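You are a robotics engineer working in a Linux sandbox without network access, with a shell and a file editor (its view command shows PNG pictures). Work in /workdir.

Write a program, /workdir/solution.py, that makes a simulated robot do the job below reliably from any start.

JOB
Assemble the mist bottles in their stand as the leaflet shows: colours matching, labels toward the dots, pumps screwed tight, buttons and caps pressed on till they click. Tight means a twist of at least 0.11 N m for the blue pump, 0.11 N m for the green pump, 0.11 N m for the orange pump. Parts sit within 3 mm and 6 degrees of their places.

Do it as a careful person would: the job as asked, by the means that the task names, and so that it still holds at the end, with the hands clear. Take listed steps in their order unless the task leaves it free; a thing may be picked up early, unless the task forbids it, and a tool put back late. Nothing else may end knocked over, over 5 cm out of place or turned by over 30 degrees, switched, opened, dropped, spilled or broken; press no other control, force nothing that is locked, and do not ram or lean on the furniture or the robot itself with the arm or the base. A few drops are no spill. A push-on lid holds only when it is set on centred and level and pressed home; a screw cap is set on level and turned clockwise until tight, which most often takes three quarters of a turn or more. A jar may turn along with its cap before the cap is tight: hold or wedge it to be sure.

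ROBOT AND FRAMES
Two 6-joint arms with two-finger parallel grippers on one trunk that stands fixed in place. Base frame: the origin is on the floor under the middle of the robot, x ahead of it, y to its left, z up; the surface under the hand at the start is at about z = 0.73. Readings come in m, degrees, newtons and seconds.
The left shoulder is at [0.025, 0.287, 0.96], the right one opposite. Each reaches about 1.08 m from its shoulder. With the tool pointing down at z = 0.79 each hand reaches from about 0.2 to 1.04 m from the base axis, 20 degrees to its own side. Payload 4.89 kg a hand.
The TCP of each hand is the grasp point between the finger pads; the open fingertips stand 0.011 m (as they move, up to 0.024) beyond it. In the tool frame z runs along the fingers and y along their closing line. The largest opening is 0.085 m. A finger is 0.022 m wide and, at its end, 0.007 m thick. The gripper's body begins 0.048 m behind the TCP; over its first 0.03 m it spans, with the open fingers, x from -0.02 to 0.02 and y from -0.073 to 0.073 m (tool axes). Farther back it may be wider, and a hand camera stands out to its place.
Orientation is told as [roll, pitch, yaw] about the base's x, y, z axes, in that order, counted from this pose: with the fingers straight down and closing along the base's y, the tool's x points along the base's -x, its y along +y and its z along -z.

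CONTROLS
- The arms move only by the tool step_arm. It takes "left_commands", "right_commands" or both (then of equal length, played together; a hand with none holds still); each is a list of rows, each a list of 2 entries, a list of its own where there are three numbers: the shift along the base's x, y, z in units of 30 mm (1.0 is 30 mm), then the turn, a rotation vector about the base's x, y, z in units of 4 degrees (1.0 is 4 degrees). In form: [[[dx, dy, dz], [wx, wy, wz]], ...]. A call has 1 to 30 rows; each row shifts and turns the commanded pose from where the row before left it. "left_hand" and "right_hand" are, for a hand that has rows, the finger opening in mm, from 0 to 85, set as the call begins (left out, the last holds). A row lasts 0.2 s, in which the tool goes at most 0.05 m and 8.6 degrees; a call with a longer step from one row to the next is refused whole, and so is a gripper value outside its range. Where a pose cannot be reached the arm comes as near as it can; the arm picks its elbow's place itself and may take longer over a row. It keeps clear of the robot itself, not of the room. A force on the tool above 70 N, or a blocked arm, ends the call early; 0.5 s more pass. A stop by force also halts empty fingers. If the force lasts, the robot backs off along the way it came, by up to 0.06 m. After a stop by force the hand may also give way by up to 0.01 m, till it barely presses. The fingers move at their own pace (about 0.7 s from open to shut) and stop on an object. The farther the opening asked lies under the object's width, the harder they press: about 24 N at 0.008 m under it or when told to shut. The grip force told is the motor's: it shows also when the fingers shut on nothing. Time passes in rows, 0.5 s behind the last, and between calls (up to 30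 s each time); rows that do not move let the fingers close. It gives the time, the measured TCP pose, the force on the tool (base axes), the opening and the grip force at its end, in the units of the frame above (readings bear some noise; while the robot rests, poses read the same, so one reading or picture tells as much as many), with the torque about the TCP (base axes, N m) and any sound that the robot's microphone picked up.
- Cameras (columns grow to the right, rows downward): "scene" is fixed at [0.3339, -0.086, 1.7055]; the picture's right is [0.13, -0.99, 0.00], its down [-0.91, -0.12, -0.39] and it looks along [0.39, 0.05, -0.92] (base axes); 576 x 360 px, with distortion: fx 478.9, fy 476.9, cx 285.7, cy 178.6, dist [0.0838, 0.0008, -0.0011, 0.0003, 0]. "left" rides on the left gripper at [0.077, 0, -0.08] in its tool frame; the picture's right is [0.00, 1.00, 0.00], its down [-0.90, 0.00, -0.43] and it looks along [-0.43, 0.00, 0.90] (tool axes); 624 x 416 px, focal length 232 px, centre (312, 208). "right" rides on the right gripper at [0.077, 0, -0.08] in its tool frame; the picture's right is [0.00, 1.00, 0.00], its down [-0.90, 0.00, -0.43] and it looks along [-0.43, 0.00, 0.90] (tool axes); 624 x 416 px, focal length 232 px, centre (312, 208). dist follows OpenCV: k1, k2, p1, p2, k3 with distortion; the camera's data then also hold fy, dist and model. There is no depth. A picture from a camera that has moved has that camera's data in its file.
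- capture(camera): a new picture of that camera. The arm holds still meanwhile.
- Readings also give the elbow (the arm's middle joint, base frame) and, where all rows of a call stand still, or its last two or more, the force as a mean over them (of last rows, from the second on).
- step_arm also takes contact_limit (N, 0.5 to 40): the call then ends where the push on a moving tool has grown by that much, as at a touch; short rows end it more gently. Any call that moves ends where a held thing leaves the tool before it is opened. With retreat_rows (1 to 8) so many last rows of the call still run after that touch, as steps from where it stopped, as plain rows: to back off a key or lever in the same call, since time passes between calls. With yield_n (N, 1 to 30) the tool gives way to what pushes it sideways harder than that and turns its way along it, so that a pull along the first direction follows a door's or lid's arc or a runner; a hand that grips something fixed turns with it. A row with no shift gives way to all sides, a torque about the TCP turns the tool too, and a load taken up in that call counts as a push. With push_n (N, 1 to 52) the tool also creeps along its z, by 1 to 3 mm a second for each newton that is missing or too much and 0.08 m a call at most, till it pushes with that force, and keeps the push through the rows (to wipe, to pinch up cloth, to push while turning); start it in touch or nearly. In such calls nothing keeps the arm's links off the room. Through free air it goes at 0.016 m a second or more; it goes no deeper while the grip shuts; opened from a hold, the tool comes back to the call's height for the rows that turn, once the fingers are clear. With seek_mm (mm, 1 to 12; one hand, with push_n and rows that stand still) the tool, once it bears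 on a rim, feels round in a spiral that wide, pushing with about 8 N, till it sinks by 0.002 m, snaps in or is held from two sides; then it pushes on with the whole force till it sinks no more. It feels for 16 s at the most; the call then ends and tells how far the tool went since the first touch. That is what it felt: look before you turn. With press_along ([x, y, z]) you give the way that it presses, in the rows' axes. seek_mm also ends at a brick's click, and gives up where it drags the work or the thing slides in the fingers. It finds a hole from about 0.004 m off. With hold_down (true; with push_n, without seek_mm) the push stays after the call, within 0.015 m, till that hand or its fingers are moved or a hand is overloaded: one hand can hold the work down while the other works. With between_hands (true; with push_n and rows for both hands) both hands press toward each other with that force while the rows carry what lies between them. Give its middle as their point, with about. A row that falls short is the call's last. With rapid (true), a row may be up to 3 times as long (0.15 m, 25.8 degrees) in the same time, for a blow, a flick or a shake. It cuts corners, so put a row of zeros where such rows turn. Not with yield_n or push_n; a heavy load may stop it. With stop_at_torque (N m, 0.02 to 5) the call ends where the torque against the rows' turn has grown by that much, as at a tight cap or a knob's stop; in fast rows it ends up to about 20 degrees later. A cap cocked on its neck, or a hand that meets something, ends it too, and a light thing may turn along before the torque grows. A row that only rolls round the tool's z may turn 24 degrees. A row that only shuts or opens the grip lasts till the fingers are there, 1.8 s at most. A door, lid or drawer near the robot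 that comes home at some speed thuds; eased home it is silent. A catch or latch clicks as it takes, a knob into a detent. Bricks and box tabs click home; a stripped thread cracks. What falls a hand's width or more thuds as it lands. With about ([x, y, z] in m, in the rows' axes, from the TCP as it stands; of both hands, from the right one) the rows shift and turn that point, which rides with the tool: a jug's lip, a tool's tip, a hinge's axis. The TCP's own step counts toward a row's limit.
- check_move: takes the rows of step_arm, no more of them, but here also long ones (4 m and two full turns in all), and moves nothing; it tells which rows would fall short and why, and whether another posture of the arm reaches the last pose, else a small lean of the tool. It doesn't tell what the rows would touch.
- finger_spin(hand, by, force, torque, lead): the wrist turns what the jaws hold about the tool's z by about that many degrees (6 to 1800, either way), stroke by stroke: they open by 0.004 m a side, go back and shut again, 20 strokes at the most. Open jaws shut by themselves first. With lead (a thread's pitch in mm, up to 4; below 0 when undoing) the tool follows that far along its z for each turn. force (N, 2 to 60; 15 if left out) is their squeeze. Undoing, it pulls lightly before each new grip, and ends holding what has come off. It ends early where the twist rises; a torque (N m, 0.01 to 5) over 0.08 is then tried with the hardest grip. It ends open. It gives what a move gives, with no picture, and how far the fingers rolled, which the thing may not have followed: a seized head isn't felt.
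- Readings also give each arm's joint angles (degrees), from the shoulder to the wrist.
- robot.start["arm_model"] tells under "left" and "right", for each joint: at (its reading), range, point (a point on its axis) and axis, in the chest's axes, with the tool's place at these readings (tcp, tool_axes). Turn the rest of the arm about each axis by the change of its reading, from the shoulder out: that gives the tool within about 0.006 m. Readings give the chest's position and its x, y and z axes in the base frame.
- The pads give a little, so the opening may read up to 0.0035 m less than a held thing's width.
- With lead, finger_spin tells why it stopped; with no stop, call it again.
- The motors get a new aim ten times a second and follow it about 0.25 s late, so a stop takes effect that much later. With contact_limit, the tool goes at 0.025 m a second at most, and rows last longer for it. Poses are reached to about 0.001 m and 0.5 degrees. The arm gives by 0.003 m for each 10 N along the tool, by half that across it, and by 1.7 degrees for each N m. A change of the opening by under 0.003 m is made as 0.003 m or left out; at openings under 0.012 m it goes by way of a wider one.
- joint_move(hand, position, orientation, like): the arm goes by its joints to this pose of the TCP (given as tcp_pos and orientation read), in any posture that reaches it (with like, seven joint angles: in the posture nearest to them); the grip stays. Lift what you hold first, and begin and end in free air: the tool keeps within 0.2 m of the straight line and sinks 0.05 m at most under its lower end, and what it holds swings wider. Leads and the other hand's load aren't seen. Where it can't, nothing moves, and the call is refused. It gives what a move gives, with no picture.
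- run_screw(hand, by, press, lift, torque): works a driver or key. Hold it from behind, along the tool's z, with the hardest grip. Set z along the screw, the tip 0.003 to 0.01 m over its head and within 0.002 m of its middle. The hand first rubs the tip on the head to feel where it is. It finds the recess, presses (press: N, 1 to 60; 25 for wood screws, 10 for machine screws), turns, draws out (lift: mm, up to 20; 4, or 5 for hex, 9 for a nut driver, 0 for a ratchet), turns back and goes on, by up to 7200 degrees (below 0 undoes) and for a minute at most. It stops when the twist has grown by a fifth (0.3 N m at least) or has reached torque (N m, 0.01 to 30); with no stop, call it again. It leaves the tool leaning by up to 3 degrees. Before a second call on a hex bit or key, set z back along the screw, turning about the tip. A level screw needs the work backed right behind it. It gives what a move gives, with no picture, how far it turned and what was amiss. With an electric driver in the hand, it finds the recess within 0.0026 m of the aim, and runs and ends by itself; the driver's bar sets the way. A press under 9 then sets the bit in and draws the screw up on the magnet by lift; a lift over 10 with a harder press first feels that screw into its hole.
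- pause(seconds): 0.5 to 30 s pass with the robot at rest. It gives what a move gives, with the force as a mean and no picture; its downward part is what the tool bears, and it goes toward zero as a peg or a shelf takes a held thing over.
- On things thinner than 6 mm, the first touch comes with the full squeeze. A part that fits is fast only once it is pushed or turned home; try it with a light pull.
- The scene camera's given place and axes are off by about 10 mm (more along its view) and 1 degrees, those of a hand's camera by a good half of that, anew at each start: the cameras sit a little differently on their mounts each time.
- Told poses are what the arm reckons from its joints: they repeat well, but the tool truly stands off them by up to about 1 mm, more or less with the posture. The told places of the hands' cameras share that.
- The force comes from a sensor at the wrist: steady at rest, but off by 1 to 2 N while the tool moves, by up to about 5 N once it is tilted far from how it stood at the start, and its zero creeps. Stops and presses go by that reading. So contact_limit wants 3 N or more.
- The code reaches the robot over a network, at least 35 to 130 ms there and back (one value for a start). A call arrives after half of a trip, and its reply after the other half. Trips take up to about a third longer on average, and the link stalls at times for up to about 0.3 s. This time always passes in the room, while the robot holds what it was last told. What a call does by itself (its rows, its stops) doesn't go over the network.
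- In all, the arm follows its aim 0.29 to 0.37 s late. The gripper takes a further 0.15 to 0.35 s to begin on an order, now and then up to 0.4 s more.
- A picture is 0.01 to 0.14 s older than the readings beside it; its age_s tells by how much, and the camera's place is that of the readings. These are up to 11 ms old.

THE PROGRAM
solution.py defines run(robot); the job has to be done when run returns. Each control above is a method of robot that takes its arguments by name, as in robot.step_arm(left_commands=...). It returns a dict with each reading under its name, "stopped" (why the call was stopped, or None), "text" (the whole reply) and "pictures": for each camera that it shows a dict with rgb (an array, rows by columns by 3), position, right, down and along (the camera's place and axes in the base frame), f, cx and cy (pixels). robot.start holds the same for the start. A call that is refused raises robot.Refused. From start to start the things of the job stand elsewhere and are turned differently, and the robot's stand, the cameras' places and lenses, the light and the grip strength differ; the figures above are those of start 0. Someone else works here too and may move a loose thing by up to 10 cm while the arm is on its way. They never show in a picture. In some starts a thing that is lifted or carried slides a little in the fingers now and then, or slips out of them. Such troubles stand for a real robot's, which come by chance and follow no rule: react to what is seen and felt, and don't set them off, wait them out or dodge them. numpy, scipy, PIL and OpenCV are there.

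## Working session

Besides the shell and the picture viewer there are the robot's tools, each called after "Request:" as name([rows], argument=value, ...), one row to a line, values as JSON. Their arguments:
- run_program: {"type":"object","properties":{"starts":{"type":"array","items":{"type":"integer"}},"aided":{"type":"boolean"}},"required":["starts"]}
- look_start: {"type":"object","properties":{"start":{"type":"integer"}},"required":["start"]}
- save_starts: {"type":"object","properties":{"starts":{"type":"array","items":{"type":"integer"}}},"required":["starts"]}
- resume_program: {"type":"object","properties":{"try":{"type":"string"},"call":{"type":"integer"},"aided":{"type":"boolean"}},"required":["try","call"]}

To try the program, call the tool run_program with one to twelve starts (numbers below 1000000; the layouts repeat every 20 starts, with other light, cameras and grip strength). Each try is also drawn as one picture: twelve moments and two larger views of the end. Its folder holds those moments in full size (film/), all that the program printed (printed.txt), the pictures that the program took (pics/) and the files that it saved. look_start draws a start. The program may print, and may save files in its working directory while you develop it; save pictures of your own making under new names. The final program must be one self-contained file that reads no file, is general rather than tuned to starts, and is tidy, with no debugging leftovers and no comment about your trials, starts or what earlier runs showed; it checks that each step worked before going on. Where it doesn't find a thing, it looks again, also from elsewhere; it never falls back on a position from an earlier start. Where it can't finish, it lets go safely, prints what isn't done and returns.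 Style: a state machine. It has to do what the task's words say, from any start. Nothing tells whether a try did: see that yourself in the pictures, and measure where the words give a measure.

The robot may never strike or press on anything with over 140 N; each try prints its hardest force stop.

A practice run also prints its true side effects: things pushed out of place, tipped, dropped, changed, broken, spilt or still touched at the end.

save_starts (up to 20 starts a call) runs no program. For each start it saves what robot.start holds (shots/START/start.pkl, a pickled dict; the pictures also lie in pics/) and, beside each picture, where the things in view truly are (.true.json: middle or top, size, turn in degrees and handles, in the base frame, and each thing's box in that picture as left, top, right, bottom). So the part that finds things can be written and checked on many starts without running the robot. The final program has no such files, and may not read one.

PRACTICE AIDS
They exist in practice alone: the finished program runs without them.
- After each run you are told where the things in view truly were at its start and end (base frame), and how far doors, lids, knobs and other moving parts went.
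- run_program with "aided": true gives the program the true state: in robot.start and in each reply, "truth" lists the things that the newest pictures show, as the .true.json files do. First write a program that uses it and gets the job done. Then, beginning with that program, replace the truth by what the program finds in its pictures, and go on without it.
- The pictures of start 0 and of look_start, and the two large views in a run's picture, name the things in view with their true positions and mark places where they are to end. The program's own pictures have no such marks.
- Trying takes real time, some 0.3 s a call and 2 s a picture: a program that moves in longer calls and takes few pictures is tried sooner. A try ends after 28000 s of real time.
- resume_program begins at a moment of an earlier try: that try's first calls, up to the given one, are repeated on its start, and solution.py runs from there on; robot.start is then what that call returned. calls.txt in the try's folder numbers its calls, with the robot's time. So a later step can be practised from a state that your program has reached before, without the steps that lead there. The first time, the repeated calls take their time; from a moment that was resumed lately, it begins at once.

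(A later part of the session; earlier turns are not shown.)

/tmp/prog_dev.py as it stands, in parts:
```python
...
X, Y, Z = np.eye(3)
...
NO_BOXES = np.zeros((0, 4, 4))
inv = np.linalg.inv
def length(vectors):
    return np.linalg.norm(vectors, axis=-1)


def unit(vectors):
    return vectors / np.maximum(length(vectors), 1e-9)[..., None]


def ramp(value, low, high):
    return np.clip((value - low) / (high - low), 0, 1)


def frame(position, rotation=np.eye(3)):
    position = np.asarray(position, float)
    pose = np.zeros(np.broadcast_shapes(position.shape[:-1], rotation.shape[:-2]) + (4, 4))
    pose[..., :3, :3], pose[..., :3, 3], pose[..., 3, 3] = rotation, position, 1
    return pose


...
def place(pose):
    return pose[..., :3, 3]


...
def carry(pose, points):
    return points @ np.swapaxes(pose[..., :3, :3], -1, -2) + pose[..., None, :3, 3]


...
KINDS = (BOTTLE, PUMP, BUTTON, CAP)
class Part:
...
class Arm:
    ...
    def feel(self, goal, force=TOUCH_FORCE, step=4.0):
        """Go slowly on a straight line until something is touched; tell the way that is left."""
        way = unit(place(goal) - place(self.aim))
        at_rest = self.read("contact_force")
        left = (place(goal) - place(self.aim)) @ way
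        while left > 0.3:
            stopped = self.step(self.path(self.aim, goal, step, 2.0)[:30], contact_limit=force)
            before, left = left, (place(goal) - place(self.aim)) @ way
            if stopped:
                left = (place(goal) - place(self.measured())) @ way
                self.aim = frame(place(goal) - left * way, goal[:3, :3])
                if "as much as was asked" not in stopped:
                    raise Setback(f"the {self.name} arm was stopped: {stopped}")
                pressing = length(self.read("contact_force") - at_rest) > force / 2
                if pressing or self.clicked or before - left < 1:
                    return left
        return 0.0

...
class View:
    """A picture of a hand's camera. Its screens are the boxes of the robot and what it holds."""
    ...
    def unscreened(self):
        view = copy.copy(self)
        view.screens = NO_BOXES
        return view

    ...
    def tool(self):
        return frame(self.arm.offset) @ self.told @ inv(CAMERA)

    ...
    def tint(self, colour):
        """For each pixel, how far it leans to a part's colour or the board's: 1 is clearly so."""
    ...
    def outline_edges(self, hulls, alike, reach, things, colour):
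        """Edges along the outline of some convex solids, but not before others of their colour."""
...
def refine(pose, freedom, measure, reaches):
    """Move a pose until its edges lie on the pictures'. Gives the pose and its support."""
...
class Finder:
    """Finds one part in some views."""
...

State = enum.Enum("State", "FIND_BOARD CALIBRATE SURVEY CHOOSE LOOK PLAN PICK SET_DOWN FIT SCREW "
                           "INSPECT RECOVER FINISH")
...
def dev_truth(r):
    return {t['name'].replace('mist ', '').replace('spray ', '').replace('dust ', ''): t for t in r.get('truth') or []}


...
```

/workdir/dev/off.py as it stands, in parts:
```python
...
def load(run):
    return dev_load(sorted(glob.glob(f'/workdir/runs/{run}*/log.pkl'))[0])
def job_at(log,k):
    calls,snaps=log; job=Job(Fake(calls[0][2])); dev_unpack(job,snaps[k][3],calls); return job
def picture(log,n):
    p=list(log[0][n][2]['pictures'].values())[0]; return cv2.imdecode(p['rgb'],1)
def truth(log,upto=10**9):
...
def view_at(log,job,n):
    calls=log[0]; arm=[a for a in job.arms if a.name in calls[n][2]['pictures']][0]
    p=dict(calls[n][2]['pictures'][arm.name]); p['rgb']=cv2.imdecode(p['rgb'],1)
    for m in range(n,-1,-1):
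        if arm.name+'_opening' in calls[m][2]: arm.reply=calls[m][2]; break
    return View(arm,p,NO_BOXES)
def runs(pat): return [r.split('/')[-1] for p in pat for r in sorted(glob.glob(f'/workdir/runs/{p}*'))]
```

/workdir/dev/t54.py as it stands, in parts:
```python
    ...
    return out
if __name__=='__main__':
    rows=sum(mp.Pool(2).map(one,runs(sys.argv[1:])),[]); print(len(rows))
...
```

```bash
cd /workdir/dev; cat > t56.py <<'E'
# dataset of first load pictures after a pick
from off import *
import multiprocessing as mp
def one(run):
    log=load(run);calls,snaps=log;out=[]
    for k,s in enumerate(snaps[1:-1],1):
        if s[1] not in('FIT','SET_DOWN') or snaps[k-1][1]!='PICK': continue
        ns=[]
        for n in range(s[2]+1,snaps[k+1][2]+1):
            if 'contact_limit' in calls[n][1] or calls[n][2].get('stopped'): break
            if calls[n][0]=='capture': ns.append(n)
        if not ns: continue
        job=job_at(log,k); p=job.part; arm=job.arm
        if arm.load is None: continue
        g=[n for n in range(s[2],0,-1) if calls[n][0]=='capture'][0]
        t0=dev_truth(calls[g][2]).get(p.name); v0=view_at(log,job,g)
        for n in ns[:1] if s[1]=='FIT' else ns[:2]:
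            v=view_at(log,job,n); t=dev_truth(calls[n][2]).get(p.name)
            if not(t and t0) or v.arm is not arm: continue
            rel=lambda v,t: carry(inv(v.tool),1000*np.array([t['centre']]))[0]
            f=Finder(job.world,p,[v.unscreened()])
            out.append(dict(run=run,n=n,state=s[1],name=p.name,kind=KINDS.index(p.kind),colour=p.colour,hold=arm.hold,slide=rel(v,t)-rel(v0,t0),down0=-Z@v0.tool[:3,:3],
               png=list(calls[n][2]['pictures'].values())[0],offset=arm.offset,mount=arm.mount,board=arm.board_colour,things=f.things,alike=f.alike))
    return out
def finder(r):
    arm=types.SimpleNamespace(offset=r['offset'],mount=r['mount'],board_colour=r['board'],jaw_gap=lambda:20.)
    v=View(arm,dict(r['png'],rgb=cv2.imdecode(r['png']['rgb'],1)),NO_BOXES).unscreened()
    f=Finder.__new__(Finder); f.part=Part(KINDS[r['kind']],r['colour']); f.kind=f.part.kind; f.views=[v]; f.things=r['things']; f.alike=r['alike']
    return f
if __name__=='__main__':
    rows=sum(mp.Pool(2).map(one,runs(sys.argv[1:])),[]); print(len(rows)); pickle.dump(rows,open('/tmp/loads.pkl','wb'))
E
time python t56.py 014 016 017 018 019
cat > t57.py <<'E'
from t56 import *
rows=pickle.load(open('/tmp/loads.pkl','rb'))
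S=np.arange(-12,24.1,1.0)
def curves(r):
    f=finder(r); v=f.views[0]; tool=v.tool; out={}
    d=unit(tool[:3,:3]@r['down0']-Z)
    poses=frame(S[:,None]*d)@tool@r['hold']
    for nm,col in (('colour',r['colour']),('none',None)):
        c=[]
        for pose in poses:
            hulls=[carry(pose,h) for h in f.kind.hulls]
            e=v.outline_edges(hulls,f.alike,2,f.things,col)
            c.append((e.pulls.astype('f2'),e.offsets.astype('f2'),e.weights.astype('f2')))
        out[nm]=c
    return dict(out,d=d,true=(tool[:3,:3]@r['slide'])@d,ray=unit(place(poses[12])-v.eye))
if __name__=='__main__':
    pickle.dump(mp.Pool(2).map(curves,rows),open('/tmp/curves.pkl','wb'))
E
time python t57.py
```

```text
829
real	0m29.856s
user	0m31.975s
sys	0m20.711s

real	2m30.303s
user	4m51.257s
sys	0m3.566s
```

```bash
cd /workdir/dev; cat > t57.py <<'E'
from t56 import *
rows=pickle.load(open('/tmp/loads.pkl','rb'))
S=np.arange(-9,22,3.0)
def curves(r):
    f=finder(r); v=f.views[0]; tool=v.tool; out={}
    d=unit(tool[:3,:3]@r['down0']-Z); x,y,z=tool[:3,:3].T
    free=np.array([(*(1.5*d),0,0,0),(*(.5*np.cross(d,y)),0,0,0),(*(.5*y),0,0,0),(0,0,0,*y)])
    base=tool@r['hold']
    level=v.tone.max(-1); v.tint('blue'); v.maps['dark']=np.maximum(v.maps[r['colour']],ramp(np.median(level)/level,1.4,2.2))
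    for nm,col in (('colour',r['colour']),('none',None),('dark','dark')):
        meas=lambda pose,reach: v.outline_edges([carry(pose,h) for h in f.kind.hulls],f.alike,reach,f.things,col)
        c=[]
        for s in S:
            pose,b=refine(frame(s*d)@base,free,meas,(4,2))
            c.append((place(pose-base)@d,b))
        out[nm]=np.array(c)
    return dict(out,d=d,true=(tool[:3,:3]@r['slide'])@d,cross=length(np.cross(d,unit(place(base)-v.eye))),key=(r['run'],r['n'],r['name'],r['state']),kind=r['kind'])
if __name__=='__main__':
    rng=np.random.default_rng(0)
    sel=[r for r in rows if length(r['slide'])<20 and (length(r['slide'])>2.2 or r['kind']==2 or rng.random()<.5)]
    print(len(sel)); pickle.dump(mp.Pool(2).map(curves,sel),open('/tmp/curves.pkl','wb'))
E
export OMP_NUM_THREADS=1; time python t57.py
cat > t58.py <<'E'
import pickle,numpy as np,itertools
C=pickle.load(open('/tmp/curves.pkl','rb'))
def est(c,nm,gain,least,slope):
    a=c[nm] if nm in c else np.mean([c[k] for k in nm.split('+')],0)
    near=np.abs(a[:,0])<2.2; un=a[near,1].max(initial=0)
    k=np.argmax(a[:,1]-slope*np.abs(a[:,0]))
    return a[k,0] if a[k,1]>max(un+gain,least) else 0.
if __name__=='__main__':
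  T=np.array([c['true'] for c in C]); res=[]
  for nm in ('colour','none','dark','colour+none','dark+none'):
    res=[]
    for gain,least,slope in itertools.product((.03,.06,.1,.15,.2),(.2,.3,.4),(0,.005)):
        e=np.array([est(c,nm,gain,least,slope) for c in C]); err=np.abs(e-T)
        res.append((int((err>3).sum()),int((err>4.5).sum()),int((err>7).sum()),int(((np.abs(T)<2)&(e!=0)).sum()),nm,gain,least,slope))
    for r in sorted(res,key=lambda r:r[0]+2*r[1]+3*r[2]+.2*r[3])[:4]: print(r)
E
python t58.py
```

```text
486
(6, 4, 1, 1, 'colour', 0.2, 0.2, 0)
(6, 4, 1, 1, 'colour', 0.2, 0.2, 0.005)
(6, 4, 1, 1, 'colour', 0.2, 0.3, 0)
(6, 4, 1, 1, 'colour', 0.2, 0.3, 0.005)
(2, 1, 0, 0, 'none', 0.15, 0.2, 0)
(2, 1, 0, 0, 'none', 0.15, 0.2, 0.005)
(2, 1, 0, 0, 'none', 0.15, 0.3, 0)
(2, 1, 0, 0, 'none', 0.15, 0.3, 0.005)
(0, 0, 0, 1, 'dark', 0.1, 0.2, 0)
(0, 0, 0, 1, 'dark', 0.1, 0.2, 0.005)
(1, 0, 0, 1, 'dark', 0.1, 0.3, 0)
(1, 0, 0, 1, 'dark', 0.1, 0.3, 0.005)
(2, 1, 1, 0, 'colour+none', 0.1, 0.2, 0.005)
(2, 1, 1, 0, 'colour+none', 0.1, 0.3, 0.005)
(2, 1, 1, 0, 'colour+none', 0.1, 0.4, 0.005)
(3, 2, 0, 0, 'colour+none', 0.15, 0.2, 0)
(0, 0, 0, 2, 'dark+none', 0.1, 0.2, 0)
(0, 0, 0, 2, 'dark+none', 0.1, 0.2, 0.005)
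(0, 0, 0, 2, 'dark+none', 0.1, 0.3, 0)
(0, 0, 0, 2, 'dark+none', 0.1, 0.3, 0.005)
real	3m0.555s
user	5m46.535s
sys	0m1.227s
```

```bash
cd /workdir/dev; cat > t59.py <<'E'
from t58 import *
np.set_printoptions(precision=2,suppress=True,linewidth=200)
for nm in ('dark',):
  for kind in range(4):
    un=np.array([c[nm][np.abs(c[nm][:,0]-c['true'])<2.5,1].max(initial=0) for c in C if c['kind']==kind]); print(nm,kind,len(un),np.percentile(un,[0,3,10,50]))
  G=[]
  for c in C:
    a=c[nm]; near=np.abs(a[:,0])<2.2; un=a[near,1].max(initial=0); k=np.argmax(np.where(near,0,a[:,1]))
    G.append((a[k,1]-un,un,a[k,0],c['true'],c['cross'],c['key']))
  for g in sorted(G,key=lambda g:-g[0]):
    if g[0]>.04 or abs(g[3])>2.6: print('%.2f un %.2f est %.1f true %.1f cross %.2f'%g[:5],*g[5])
print(np.percentile([c['cross'] for c in C],[0,3,10,50]))
E
python t59.py
```

```text
dark 0 107 [0.23 0.31 0.35 0.55]
dark 1 71 [0.44 0.49 0.61 0.73]
dark 2 153 [0.11 0.41 0.5  0.68]
dark 3 155 [0.14 0.38 0.5  0.66]
0.69 un 0.00 est -2.3 true -2.9 cross 0.60 016_start8 272 orange cap FIT
0.67 un 0.00 est 3.2 true 2.1 cross 0.59 019_start44 244 green button FIT
0.65 un 0.00 est -2.8 true -3.8 cross 0.64 019_start35 179 green pump FIT
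0.54 un 0.27 est 17.3 true 15.2 cross 0.64 016_start3 441 blue cap FIT
0.44 un 0.30 est -4.5 true -4.9 cross 0.65 019_start38 237 green button FIT
0.43 un 0.37 est -4.0 true -4.2 cross 0.63 016_start3 225 blue button FIT
0.39 un 0.30 est 8.0 true 8.2 cross 0.53 019_start42 63 blue bottle FIT
0.38 un 0.25 est 5.2 true 5.0 cross 0.73 019_start44 65 orange bottle SET_DOWN
0.35 un 0.10 est 5.2 true 4.8 cross 0.48 014_start2 45 green bottle FIT
0.33 un 0.19 est 3.7 true 4.1 cross 0.54 018_start29 122 blue bottle FIT
0.32 un 0.36 est 8.9 true 9.4 cross 0.50 017_start23 118 orange bottle FIT
0.30 un 0.38 est 4.3 true 4.0 cross 0.50 018_start23 90 orange bottle FIT
0.23 un 0.16 est 6.9 true 5.6 cross 0.50 016_start8 62 green bottle FIT
0.21 un 0.31 est 5.8 true 3.2 cross 0.58 018_start23 134 blue bottle SET_DOWN
0.21 un 0.52 est 4.3 true 2.8 cross 0.58 014_start9 417 green cap SET_DOWN
0.20 un 0.32 est 4.9 true 3.9 cross 0.53 016_start18 64 orange bottle FIT
0.19 un 0.12 est 5.6 true 4.3 cross 0.49 016_start6 81 green bottle FIT
0.18 un 0.24 est 5.1 true 4.8 cross 1.00 019_start44 63 orange bottle SET_DOWN
0.17 un 0.17 est 8.4 true 6.5 cross 0.51 019_start35 79 green bottle FIT
0.16 un 0.36 est 3.1 true 1.2 cross 0.52 019_start44 83 orange bottle FIT
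0.11 un 0.19 est 3.3 true 3.7 cross 0.51 019_start35 131 green bottle FIT
0.09 un 0.46 est 2.6 true 0.7 cross 0.61 017_start14 191 green pump FIT
0.07 un 0.13 est -9.0 true -0.9 cross 0.52 019_start34 429 green cap SET_DOWN
0.07 un 0.20 est 2.7 true 1.3 cross 0.52 014_start4 341 orange cap SET_DOWN
0.07 un 0.61 est -3.1 true 0.1 cross 0.09 016_start3 346 green cap SET_DOWN
0.07 un 0.11 est 12.4 true 0.3 cross 0.71 019_start33 199 orange button SET_DOWN
0.04 un 0.79 est 2.3 true -0.4 cross 0.23 016_start3 246 orange button SET_DOWN
-0.28 un 0.66 est 2.3 true -3.0 cross 0.61 019_start33 284 green cap SET_DOWN
[0.01 0.19 0.36 0.6 ]
```

```bash
cd /workdir/dev; cat > t60.py <<'E'
from off import *
for run in runs(sys.argv[1:]):
    calls=load(run)[0]
    for n,c in enumerate(calls):
        if 'push_n' not in c[1]: continue
        a='left' if 'left_commands' in c[1] else 'right'
        if 'push_n' in calls[n+1][1]: continue
        p0=1000*np.array(c[2][a+'_tcp_pos']); F=np.array(c[2][a+'_contact_force']); cmd=np.zeros(3); s=''
        for m in range(n+1,n+9):
            kw,d=calls[m][1:]
            if a+'_commands' not in kw: continue
            cmd+=30*np.array(kw[a+'_commands'])[:,0].sum(0)
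            s+=' [%s%.0f F%.0f]'%('open ' if a+'_hand' in kw else '',(1000*d[a+'_tcp_pos'][2]-p0[2]),d[a+'_contact_force'][2])
            if cmd[2]>20:
                print(run[9:],n,c[1]['push_n'],'hold' if c[1].get('hold_down') else '',c[2].get('heard') or '',round(c[2][a+'_orientation'][1]),'F',F[2],'sunk',(cmd-(1000*np.array(d[a+'_tcp_pos'])-p0)).round(1),s); break
E
python t60.py 019_start38 019_start3 019_start44 | cut -c1-160 | awk 'NR%2==0' | head -50
```

```text
38 158 32.0 hold  -56 F 32.4 sunk [ 0.5  0.6 13.5]  [8 F-0]
38 201 34.0   -1 F 31.7 sunk [ 1.  -0.1 15.3]  [0 F31] [19 F1]
38 243 34.0   -1 F 33.5 sunk [ 1.2  1.3 16.4]  [0 F34] [12 F1]
38 281 34.0   -1 F 32.2 sunk [ 0.6  0.1 14.7]  [0 F32] [20 F0]
38 338 34.0   -1 F 32.5 sunk [ 0.7 -0.  15.3]  [0 F33] [20 F0]
38 412 20.0  snap 0 F 19.0 sunk [1.2 0.4 9.1]  [open 0 F1] [36 F0]
38 463 34.0   0 F 31.6 sunk [ 1.4  0.4 16. ]  [0 F31] [16 F0]
3 115 32.0 hold  -57 F 30.7 sunk [-0.8 -0.1 14.1]  [8 F-1]
3 169 32.0 hold  -57 F 31.6 sunk [-0.4 -0.3 15.1]  [7 F-2]
3 291 20.0  snap 0 F 20.0 sunk [ 0.8  0.1 10.6]  [open -1 F1] [34 F-0]
3 386 20.0  snap 0 F 19.8 sunk [-0.3  0.2 10. ]  [open -1 F0] [35 F-0]
33 150 32.0 hold  -57 F 31.9 sunk [-0.6 -0.6 13.8]  [8 F-0]
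33 224 20.0  snap 0 F 15.1 sunk [ 0.9 -0.6  7.7]  [open 0 F0] [37 F1]
33 425 20.0  snap 0 F 12.3 sunk [ 1.  -0.3  6. ]  [open 0 F0] [39 F-0]
34 117 32.0 hold  -57 F 32.0 sunk [-0.5 -0.4 12.9]  [9 F-1]
34 172 32.0 hold  -57 F 31.1 sunk [-0.6 -0.2 14.2]  [8 F-1]
34 204 34.0   0 F 32.3 sunk [ 3.4 -1.4 16.6]  [-0 F33] [12 F-0]
34 349 20.0  snap 0 F 16.4 sunk [ 1.6 -0.7  7.3]  [open -1 F0] [38 F0]
34 451 20.0  snap 0 F 20.5 sunk [0.9 1.  9.9]  [open -0 F-0] [35 F-0]
35 83 8.0   -1 F 7.4 sunk [-0.1 -1.9 -7.5]  [0 F1] [0 F-1] [33 F-1]
35 105 8.0   0 F 6.7 sunk [-0.4 -0.8 -7.6]  [0 F1] [-0 F0] [33 F-1]
35 215 32.0 hold  -57 F 31.5 sunk [-1.2  0.2 17.3]  [5 F-5]
35 269 20.0  snap 0 F 20.8 sunk [ 1.   0.4 10.9]  [open 0 F-0] [34 F-1]
35 363 20.0  snap 0 F 19.8 sunk [ 0.8  0.8 10.6]  [open 0 F-1] [34 F-2]
35 460 20.0  snap 0 F 20.1 sunk [0.7 0.6 9.9]  [open -1 F-1] [35 F-1]
36 144 32.0 hold  -56 F 31.4 sunk [-0.6 -0.3 11.6]  [10 F4]
36 198 8.0   0 F 7.4 sunk [ 0.5  0.6 19. ]  [-2 F1] [-8 F16] [-10 F34] [-10 F34] [-2 F-1] [-1 F-1] [16 F-0]
36 211 34.0   0 F 34.1 sunk [ 1.9  0.9 17.1]  [-0 F34] [7 F-1]
36 399 20.0  snap 0 F 20.8 sunk [1.7 0.2 9.6]  [open 0 F0] [35 F-0]
36 494 20.0  snap 0 F 15.6 sunk [ 1.  -0.1  7.3]  [open -1 F0] [38 F-1]
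37 116 32.0 hold  -57 F 32.7 sunk [-0.7  0.2 12.6]  [9 F1]
37 170 32.0 hold  -56 F 30.5 sunk [-1.3 -0.2 13.6]  [8 F0]
37 254 20.0  snap -1 F 18.5 sunk [0.4 0.2 8.3]  [open 0 F1] [37 F0]
37 409 20.0  snap 0 F 16.6 sunk [0.4 0.7 7.7]  [open 0 F1] [37 F1]
38 131 32.0 hold  -56 F 31.4 sunk [-0.7 -0.1 12.4]  [10 F1]
38 173 32.0 hold  -56 F 31.1 sunk [-1.   0.  12.9]  [9 F0]
38 210 34.0   0 F 30.9 sunk [ 1.9  1.1 16.2]  [-0 F30] [15 F0]
38 252 34.0   -2 F 33.7 sunk [ 1.4  1.2 16.5]  [0 F34] [12 F0]
38 290 34.0   -1 F 27.4 sunk [ 1.2  0.3 12.9]  [0 F27] [22 F-0]
38 347 34.0   -1 F 32.4 sunk [ 1.4  0.2 15.6]  [0 F33] [19 F-0]
38 452 34.0   -1 F 34.5 sunk [ 0.5  0.6 15.2]  [0 F35] [18 F1]
44 150 32.0 hold  -56 F 30.1 sunk [-0.4 -0.2 14. ]  [8 F-0]
44 204 32.0 hold  -57 F 31.7 sunk [ 0.  -0.5 13.5]  [8 F-1]
44 306 20.0  snap 0 F 19.1 sunk [0.8 0.4 9.7]  [open 0 F0] [35 F0]
44 400 20.0  snap -1 F 18.1 sunk [ 1.   1.2 10.3]  [open -1 F0] [35 F-0]
```

```bash
cd /workdir/dev; wc -l src/*; cat src/10_head.py src/20_geometry.py src/30_things.py
```

```text
    20 src/10_head.py
   116 src/20_geometry.py
   170 src/30_things.py
   197 src/40_arm.py
   344 src/50_vision.py
   251 src/60_parts.py
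   279 src/70_planning.py
   585 src/80_job.py
    10 src/90_run.py
    31 src/99_collect.py
    21 src/99_dev.py
    57 src/99_drop.py
  2081 total
"""Assemble three mist bottles in their stand: bottles, then pumps, buttons and caps.

Lengths are in mm and angles in degrees. Poses are 4 x 4 matrices in the base frame. A box is the
4 x 4 matrix that maps the cube from -1 to 1 onto it.
"""
import copy
import enum
import itertools
from collections import namedtuple

import cv2
import numpy as np
from scipy.ndimage import gaussian_filter, uniform_filter1d
from scipy.spatial.transform import Rotation


class Setback(Exception):
    """A step did not work out."""


# ---------------------------------------------------------------------------------------- geometry

X, Y, Z = np.eye(3)
ORIGIN = np.zeros(3)
CUBE = np.array(list(itertools.product((-1.0, 1.0), repeat=3)))
NO_BOXES = np.zeros((0, 4, 4))
inv = np.linalg.inv


def length(vectors):
    return np.linalg.norm(vectors, axis=-1)


def unit(vectors):
    return vectors / np.maximum(length(vectors), 1e-9)[..., None]


def ramp(value, low, high):
    return np.clip((value - low) / (high - low), 0, 1)


def frame(position, rotation=np.eye(3)):
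    position = np.asarray(position, float)
    pose = np.zeros(np.broadcast_shapes(position.shape[:-1], rotation.shape[:-2]) + (4, 4))
    pose[..., :3, :3], pose[..., :3, 3], pose[..., 3, 3] = rotation, position, 1
    return pose


def shift(x, y, z):
    return frame(np.stack(np.broadcast_arrays(x, y, z), -1))


def turn(about, degrees):
    vectors = np.radians(degrees)[..., None] * about
    matrices = Rotation.from_rotvec(vectors.reshape(-1, 3)).as_matrix()
    return frame(ORIGIN, matrices.reshape(vectors.shape + (3,)))


def place(pose):
    return pose[..., :3, 3]


def axis(pose, index=2):
    return pose[..., :3, index]


def slant(pose):
    """How far a pose's z axis leans from straight up."""
    return np.degrees(np.arccos(np.clip(pose[..., 2, 2], -1, 1)))


def angle_between(a, b):
    trace = (a[..., :3, :3] * b[..., :3, :3]).sum((-1, -2))
    return np.degrees(np.arccos(np.clip((trace - 1) / 2, -1, 1)))


def carry(pose, points):
    return points @ np.swapaxes(pose[..., :3, :3], -1, -2) + pose[..., None, :3, 3]


def twisted(pose, twist):
    """The pose, shifted by twist[:3] and turned about its own origin by twist[3:]."""
    rotation = Rotation.from_rotvec(twist[3:], degrees=True).as_matrix()
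    return frame(place(pose) + twist[:3], rotation @ pose[:3, :3])


def tool_pose(position, yaw=0.0, pitch=0.0, roll=0.0):
    return frame(position) @ turn(Z, yaw) @ turn(Y, pitch) @ turn(X, roll) @ turn(Y, 180.0)


def box(x, y, z):
    """A box from its three ranges; a single number stands for a range from -it to it."""
    low, high = np.array([(-r, r) if np.isscalar(r) else sorted(r) for r in (x, y, z)], float).T
    return frame((low + high) / 2, np.diag((high - low) / 2))


def beam(start, end, across, half_width):
    """Boxes that run from start to end and stand out beyond both by their half width."""
    along = unit(end - start)
    sides = [across * half_width, np.cross(along, across) * half_width]
    return frame((start + end) / 2, np.stack(sides + [(end - start) / 2 + along * half_width], -1))


def corners(boxes):
    return carry(boxes, CUBE).reshape(-1, 3)


def clearance(bodies, obstacles, far=40.0):
    """The least gap, up to far, between each body (a stack of boxes) and the obstacles."""
    gaps = np.full(len(bodies), far)
    reach_b = np.abs(obstacles[:, :3, :3]).sum(-1)
    for first in range(0, len(bodies), 200):
        chunk = bodies[first:first + 200]
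        reach_a = np.abs(chunk[..., :3, :3]).sum(-1)
        apart = np.abs(place(chunk)[:, :, None] - place(obstacles)) - reach_a[:, :, None] - reach_b
        body, piece, other = np.nonzero(apart.max(-1) < far)
        a, b = chunk[body, piece], obstacles[other]
        edges_a, edges_b = (unit(np.swapaxes(m[:, :3, :3], 1, 2)) for m in (a, b))
        crossed = np.cross(edges_a[:, :, None], edges_b[:, None]).reshape(-1, 9, 3)
        normals = np.concatenate([edges_a, edges_b, unit(crossed + 1e-6 * edges_b[:, 2:])], 1)
        gap = np.abs(normals @ (place(a) - place(b))[..., None])[..., 0]
        gap -= np.abs(normals @ a[:, :3, :3]).sum(-1) + np.abs(normals @ b[:, :3, :3]).sum(-1)
        np.minimum.at(gaps, first + body, gap.max(-1))
    return gaps


def hidden(eyes, points, boxes):
    """Whether a box lies on the line from each eye to its point."""
    inverse = inv(boxes)
    start = np.einsum("bij,...j->...bi", inverse[:, :3, :3], eyes) + place(inverse)
    step = np.einsum("bij,...j->...bi", inverse[:, :3, :3], points - eyes) + 1e-12
    one, two = (-1 - start) / step, (1 - start) / step
    enter, leave = np.minimum(one, two).max(-1), np.maximum(one, two).min(-1)
    return ((enter < leave) & (enter < 0.995) & (leave > 0)).any(-1)


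# -------------------------------------------------------------------------------------- the things

COLOURS = ("blue", "green", "orange")
TABLE_Z = 730.0

# The board's frame lies in the middle of its top.
BOARD_HALF = np.array([160.0, 330.0])
BOARD_THICKNESS = 12.0
TABLE = box((-450, 400), 900, (-60, -BOARD_THICKNESS))
BOARD = box(BOARD_HALF[0], BOARD_HALF[1], (-BOARD_THICKNESS, 0))
RACK = shift(85, -225, 0) @ np.array([box(16, 83, (80, 88)),
                                      box(16, (75, 83), (0, 80)), box(16, (-83, -75), (0, 80))])
LEAFLET = np.array([shift(170, 0, -BOARD_THICKNESS) @ turn(Y, 27.0) @ box((0, 60), 212, (0, 302)),
                    box((400, 500), 900, (-60, 700))])
UNKNOWN_SPACE = box((-380, 200), 520, (0, 124))

# The stand's frame lies in the middle of its top, with the dots toward -x.
STAND_HALF = np.array([38.0, 98.0])
STAND_HEIGHT = 36.0
STAND = box(STAND_HALF[0], STAND_HALF[1], (-STAND_HEIGHT, 0))
SLOTS = (-62.0, 0.0, 62.0)
POCKET_X, POCKET_HALF = 6.0, 18.05
DOT_X, DOT_RADIUS = -25.0, 8.0

LABEL_SPAN = (-8.6, 29.5)     # along a bottle
TIGHT_TORQUE = 0.22
THREAD_LEAD, THREAD_TRAVEL = 3.0, 6.0
CLICK_FORCES = (20.0, 34.0)
MAX_ATTEMPTS = 16


def ring(radius, z, count=24):
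    angles = np.arange(count) * 2 * np.pi / count
    return np.c_[radius * np.cos(angles), radius * np.sin(angles), np.full(count, float(z))]


def barrel(radius, bottom, top, chamfer):
    return np.r_[ring(radius, bottom), ring(radius, top - chamfer), ring(radius - chamfer, top)]


def rounded_block(half, rounding, half_length):
    edge = ring(rounding, 0, 12) @ turn(Z, 15.0)[:3, :3]
    edge += np.sign(edge) * (half - rounding)
    return np.r_[edge - half_length * Z, edge + half_length * Z]


class Kind:
    """A kind of part. Its frame lies in the middle of the body that the fingers take, z up as
    assembled and a bottle's label toward -x.

    pieces: half width, bottom and top of the body and of what is on it
    hulls: corner points of the convex solids that show its colour
    areas: the least and the greatest area of their outline
    seat: height of the frame over the stand's top when assembled
    entry: height over the seat at which the part is clear of what takes it
    grip: the point on the axis that the pads take, and how far the fingertips reach beyond it
    bore: radius of the hole in its lower end
    """

    def __init__(self, name, pieces, hulls, areas, seat, entry, grip, bore=None, square=False):
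        self.name, self.hulls, self.areas, self.seat = name, hulls, areas, seat
        self.entry, self.grip, self.bore, self.square = entry, grip, bore, square
        self.radius, _, self.half_length = pieces[0]
        self.boxes = np.array([box(half, half, (low, high)) for half, low, high in pieces])
        self.points = np.concatenate(hulls)


BOTTLE = Kind("bottle", [(17.5, -46, 46), (10, 46, 60)],
              [rounded_block(17.4, 2.5, 46), barrel(9.3, 46, 60, 0.3)], (1225, 4900),
              seat=18.0, entry=28.0, grip=(33.0, 9.5), square=True)
PUMP = Kind("pump", [(12.8, -9, 9), (8.75, 9, 18), (2.5, 18, 26), (1.5, -89, -9)],
            [barrel(12.7, -9, 9, 0.8), barrel(8.2, 9, 18, 0.8)], (500, 750),
            seat=73.5, entry=94.0, grip=(0.0, 7.0))
BUTTON = Kind("button", [(7, -7, 7)], [barrel(6.9, -7, 7, 0.7)], (154, 250),
              seat=99.0, entry=8.0, grip=(0.0, 4.5), bore=2.7)
CAP = Kind("cap", [(11, -14.5, 14.5)], [barrel(10.9, -14.4, 14.4, 1.1)], (380, 740),
           seat=97.0, entry=24.0, grip=(0.0, 7.0), bore=8.75)
KINDS = (BOTTLE, PUMP, BUTTON, CAP)


class Part:
    def __init__(self, kind, colour):
        self.kind, self.colour = kind, colour
        self.name = f"{colour} {kind.name}"
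        self.pose = None          # None while it is held or its place is unknown
        self.last_place = None
        self.held = False
        self.laid = False         # set down by the robot on a flat spot
        self.mounted = False      # on its column of the stand
        self.done = False
        self.inspected = False
        self.attempts = 0


class World:
    """What is known of the board, the stand and the parts."""

    def __init__(self):
        self.board = None
        self.stand = None
        self.slots = {}
        self.parts = [Part(kind, colour) for kind in KINDS for colour in COLOURS]

    def missing(self):
        return [part for part in self.parts
                if part.pose is None and not part.held and part.attempts < MAX_ATTEMPTS]

    def due(self, kind):
        """The parts of a kind that are still to be done and have something to go on."""
        unready = {part.colour for part in self.parts
                   if KINDS.index(part.kind) < KINDS.index(kind) and not part.done}
        return [part for part in self.parts if part.kind is kind and not part.done
                and part.colour not in unready and part.attempts < MAX_ATTEMPTS]

    def seat(self, part):
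        rise = THREAD_TRAVEL if part.kind is PUMP and not part.done else 0.0
        return self.stand @ shift(POCKET_X, self.slots[part.colour], part.kind.seat + rise)

    def set_stand(self, pose):
        self.stand = pose
        for part in self.parts:
            if part.mounted:
                part.pose = self.seat(part)

    def floor(self):
        return self.board @ np.array([TABLE, BOARD])

    def fixtures(self):
        stand = NO_BOXES if self.stand is None else self.stand @ STAND[None]
        return np.concatenate([self.board @ RACK, self.board @ LEAFLET, stand])

    def part_boxes(self, without=()):
        return np.concatenate([NO_BOXES] + [part.pose @ part.kind.boxes for part in self.parts
                                            if part.pose is not None and part not in without])

    def things(self, without=()):
        return np.concatenate([self.fixtures(), self.part_boxes(without)])

    def unknown_space(self):
        """While a bottle is missing, all the room that it might take."""
        lost = any(part.kind is BOTTLE and part.pose is None and not part.held
                   for part in self.parts)
        return self.board @ UNKNOWN_SPACE[None] if lost else NO_BOXES

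    def column(self, part):
        """The stand and the mounted parts that a part goes on."""
        others = [other for other in self.parts
                  if other is part or other.colour != part.colour or not other.mounted]
        return np.concatenate([self.stand @ STAND[None], self.part_boxes(others)])

    def beneath(self, part):
        """The things that lie straight under a part's middle."""
        things = self.things([part])
        local = carry(inv(things), place(part.pose)[None])[:, 0]
        return things[(np.abs(local[:, :2]) < 1).all(1) & (local[:, 2] > 1)]

    def height(self, points):
        """The height of the board or the table under each point."""
        local = carry(inv(self.board), np.atleast_2d(points))
        on_board = (np.abs(local[:, :2]) <= BOARD_HALF).all(1)
        return self.board[2, 3] - np.where(on_board, 0.0, BOARD_THICKNESS)

    def same_colour(self, part):
        """Corner points of the other known things in the colour of a part."""
        hulls = [carry(other.pose, hull) for other in self.parts for hull in other.kind.hulls
                 if other is not part and other.colour == part.colour and other.pose is not None]
        dot = self.stand @ shift(DOT_X, self.slots[part.colour], 0)
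        return hulls + [carry(dot, ring(DOT_RADIUS, 0))]
```

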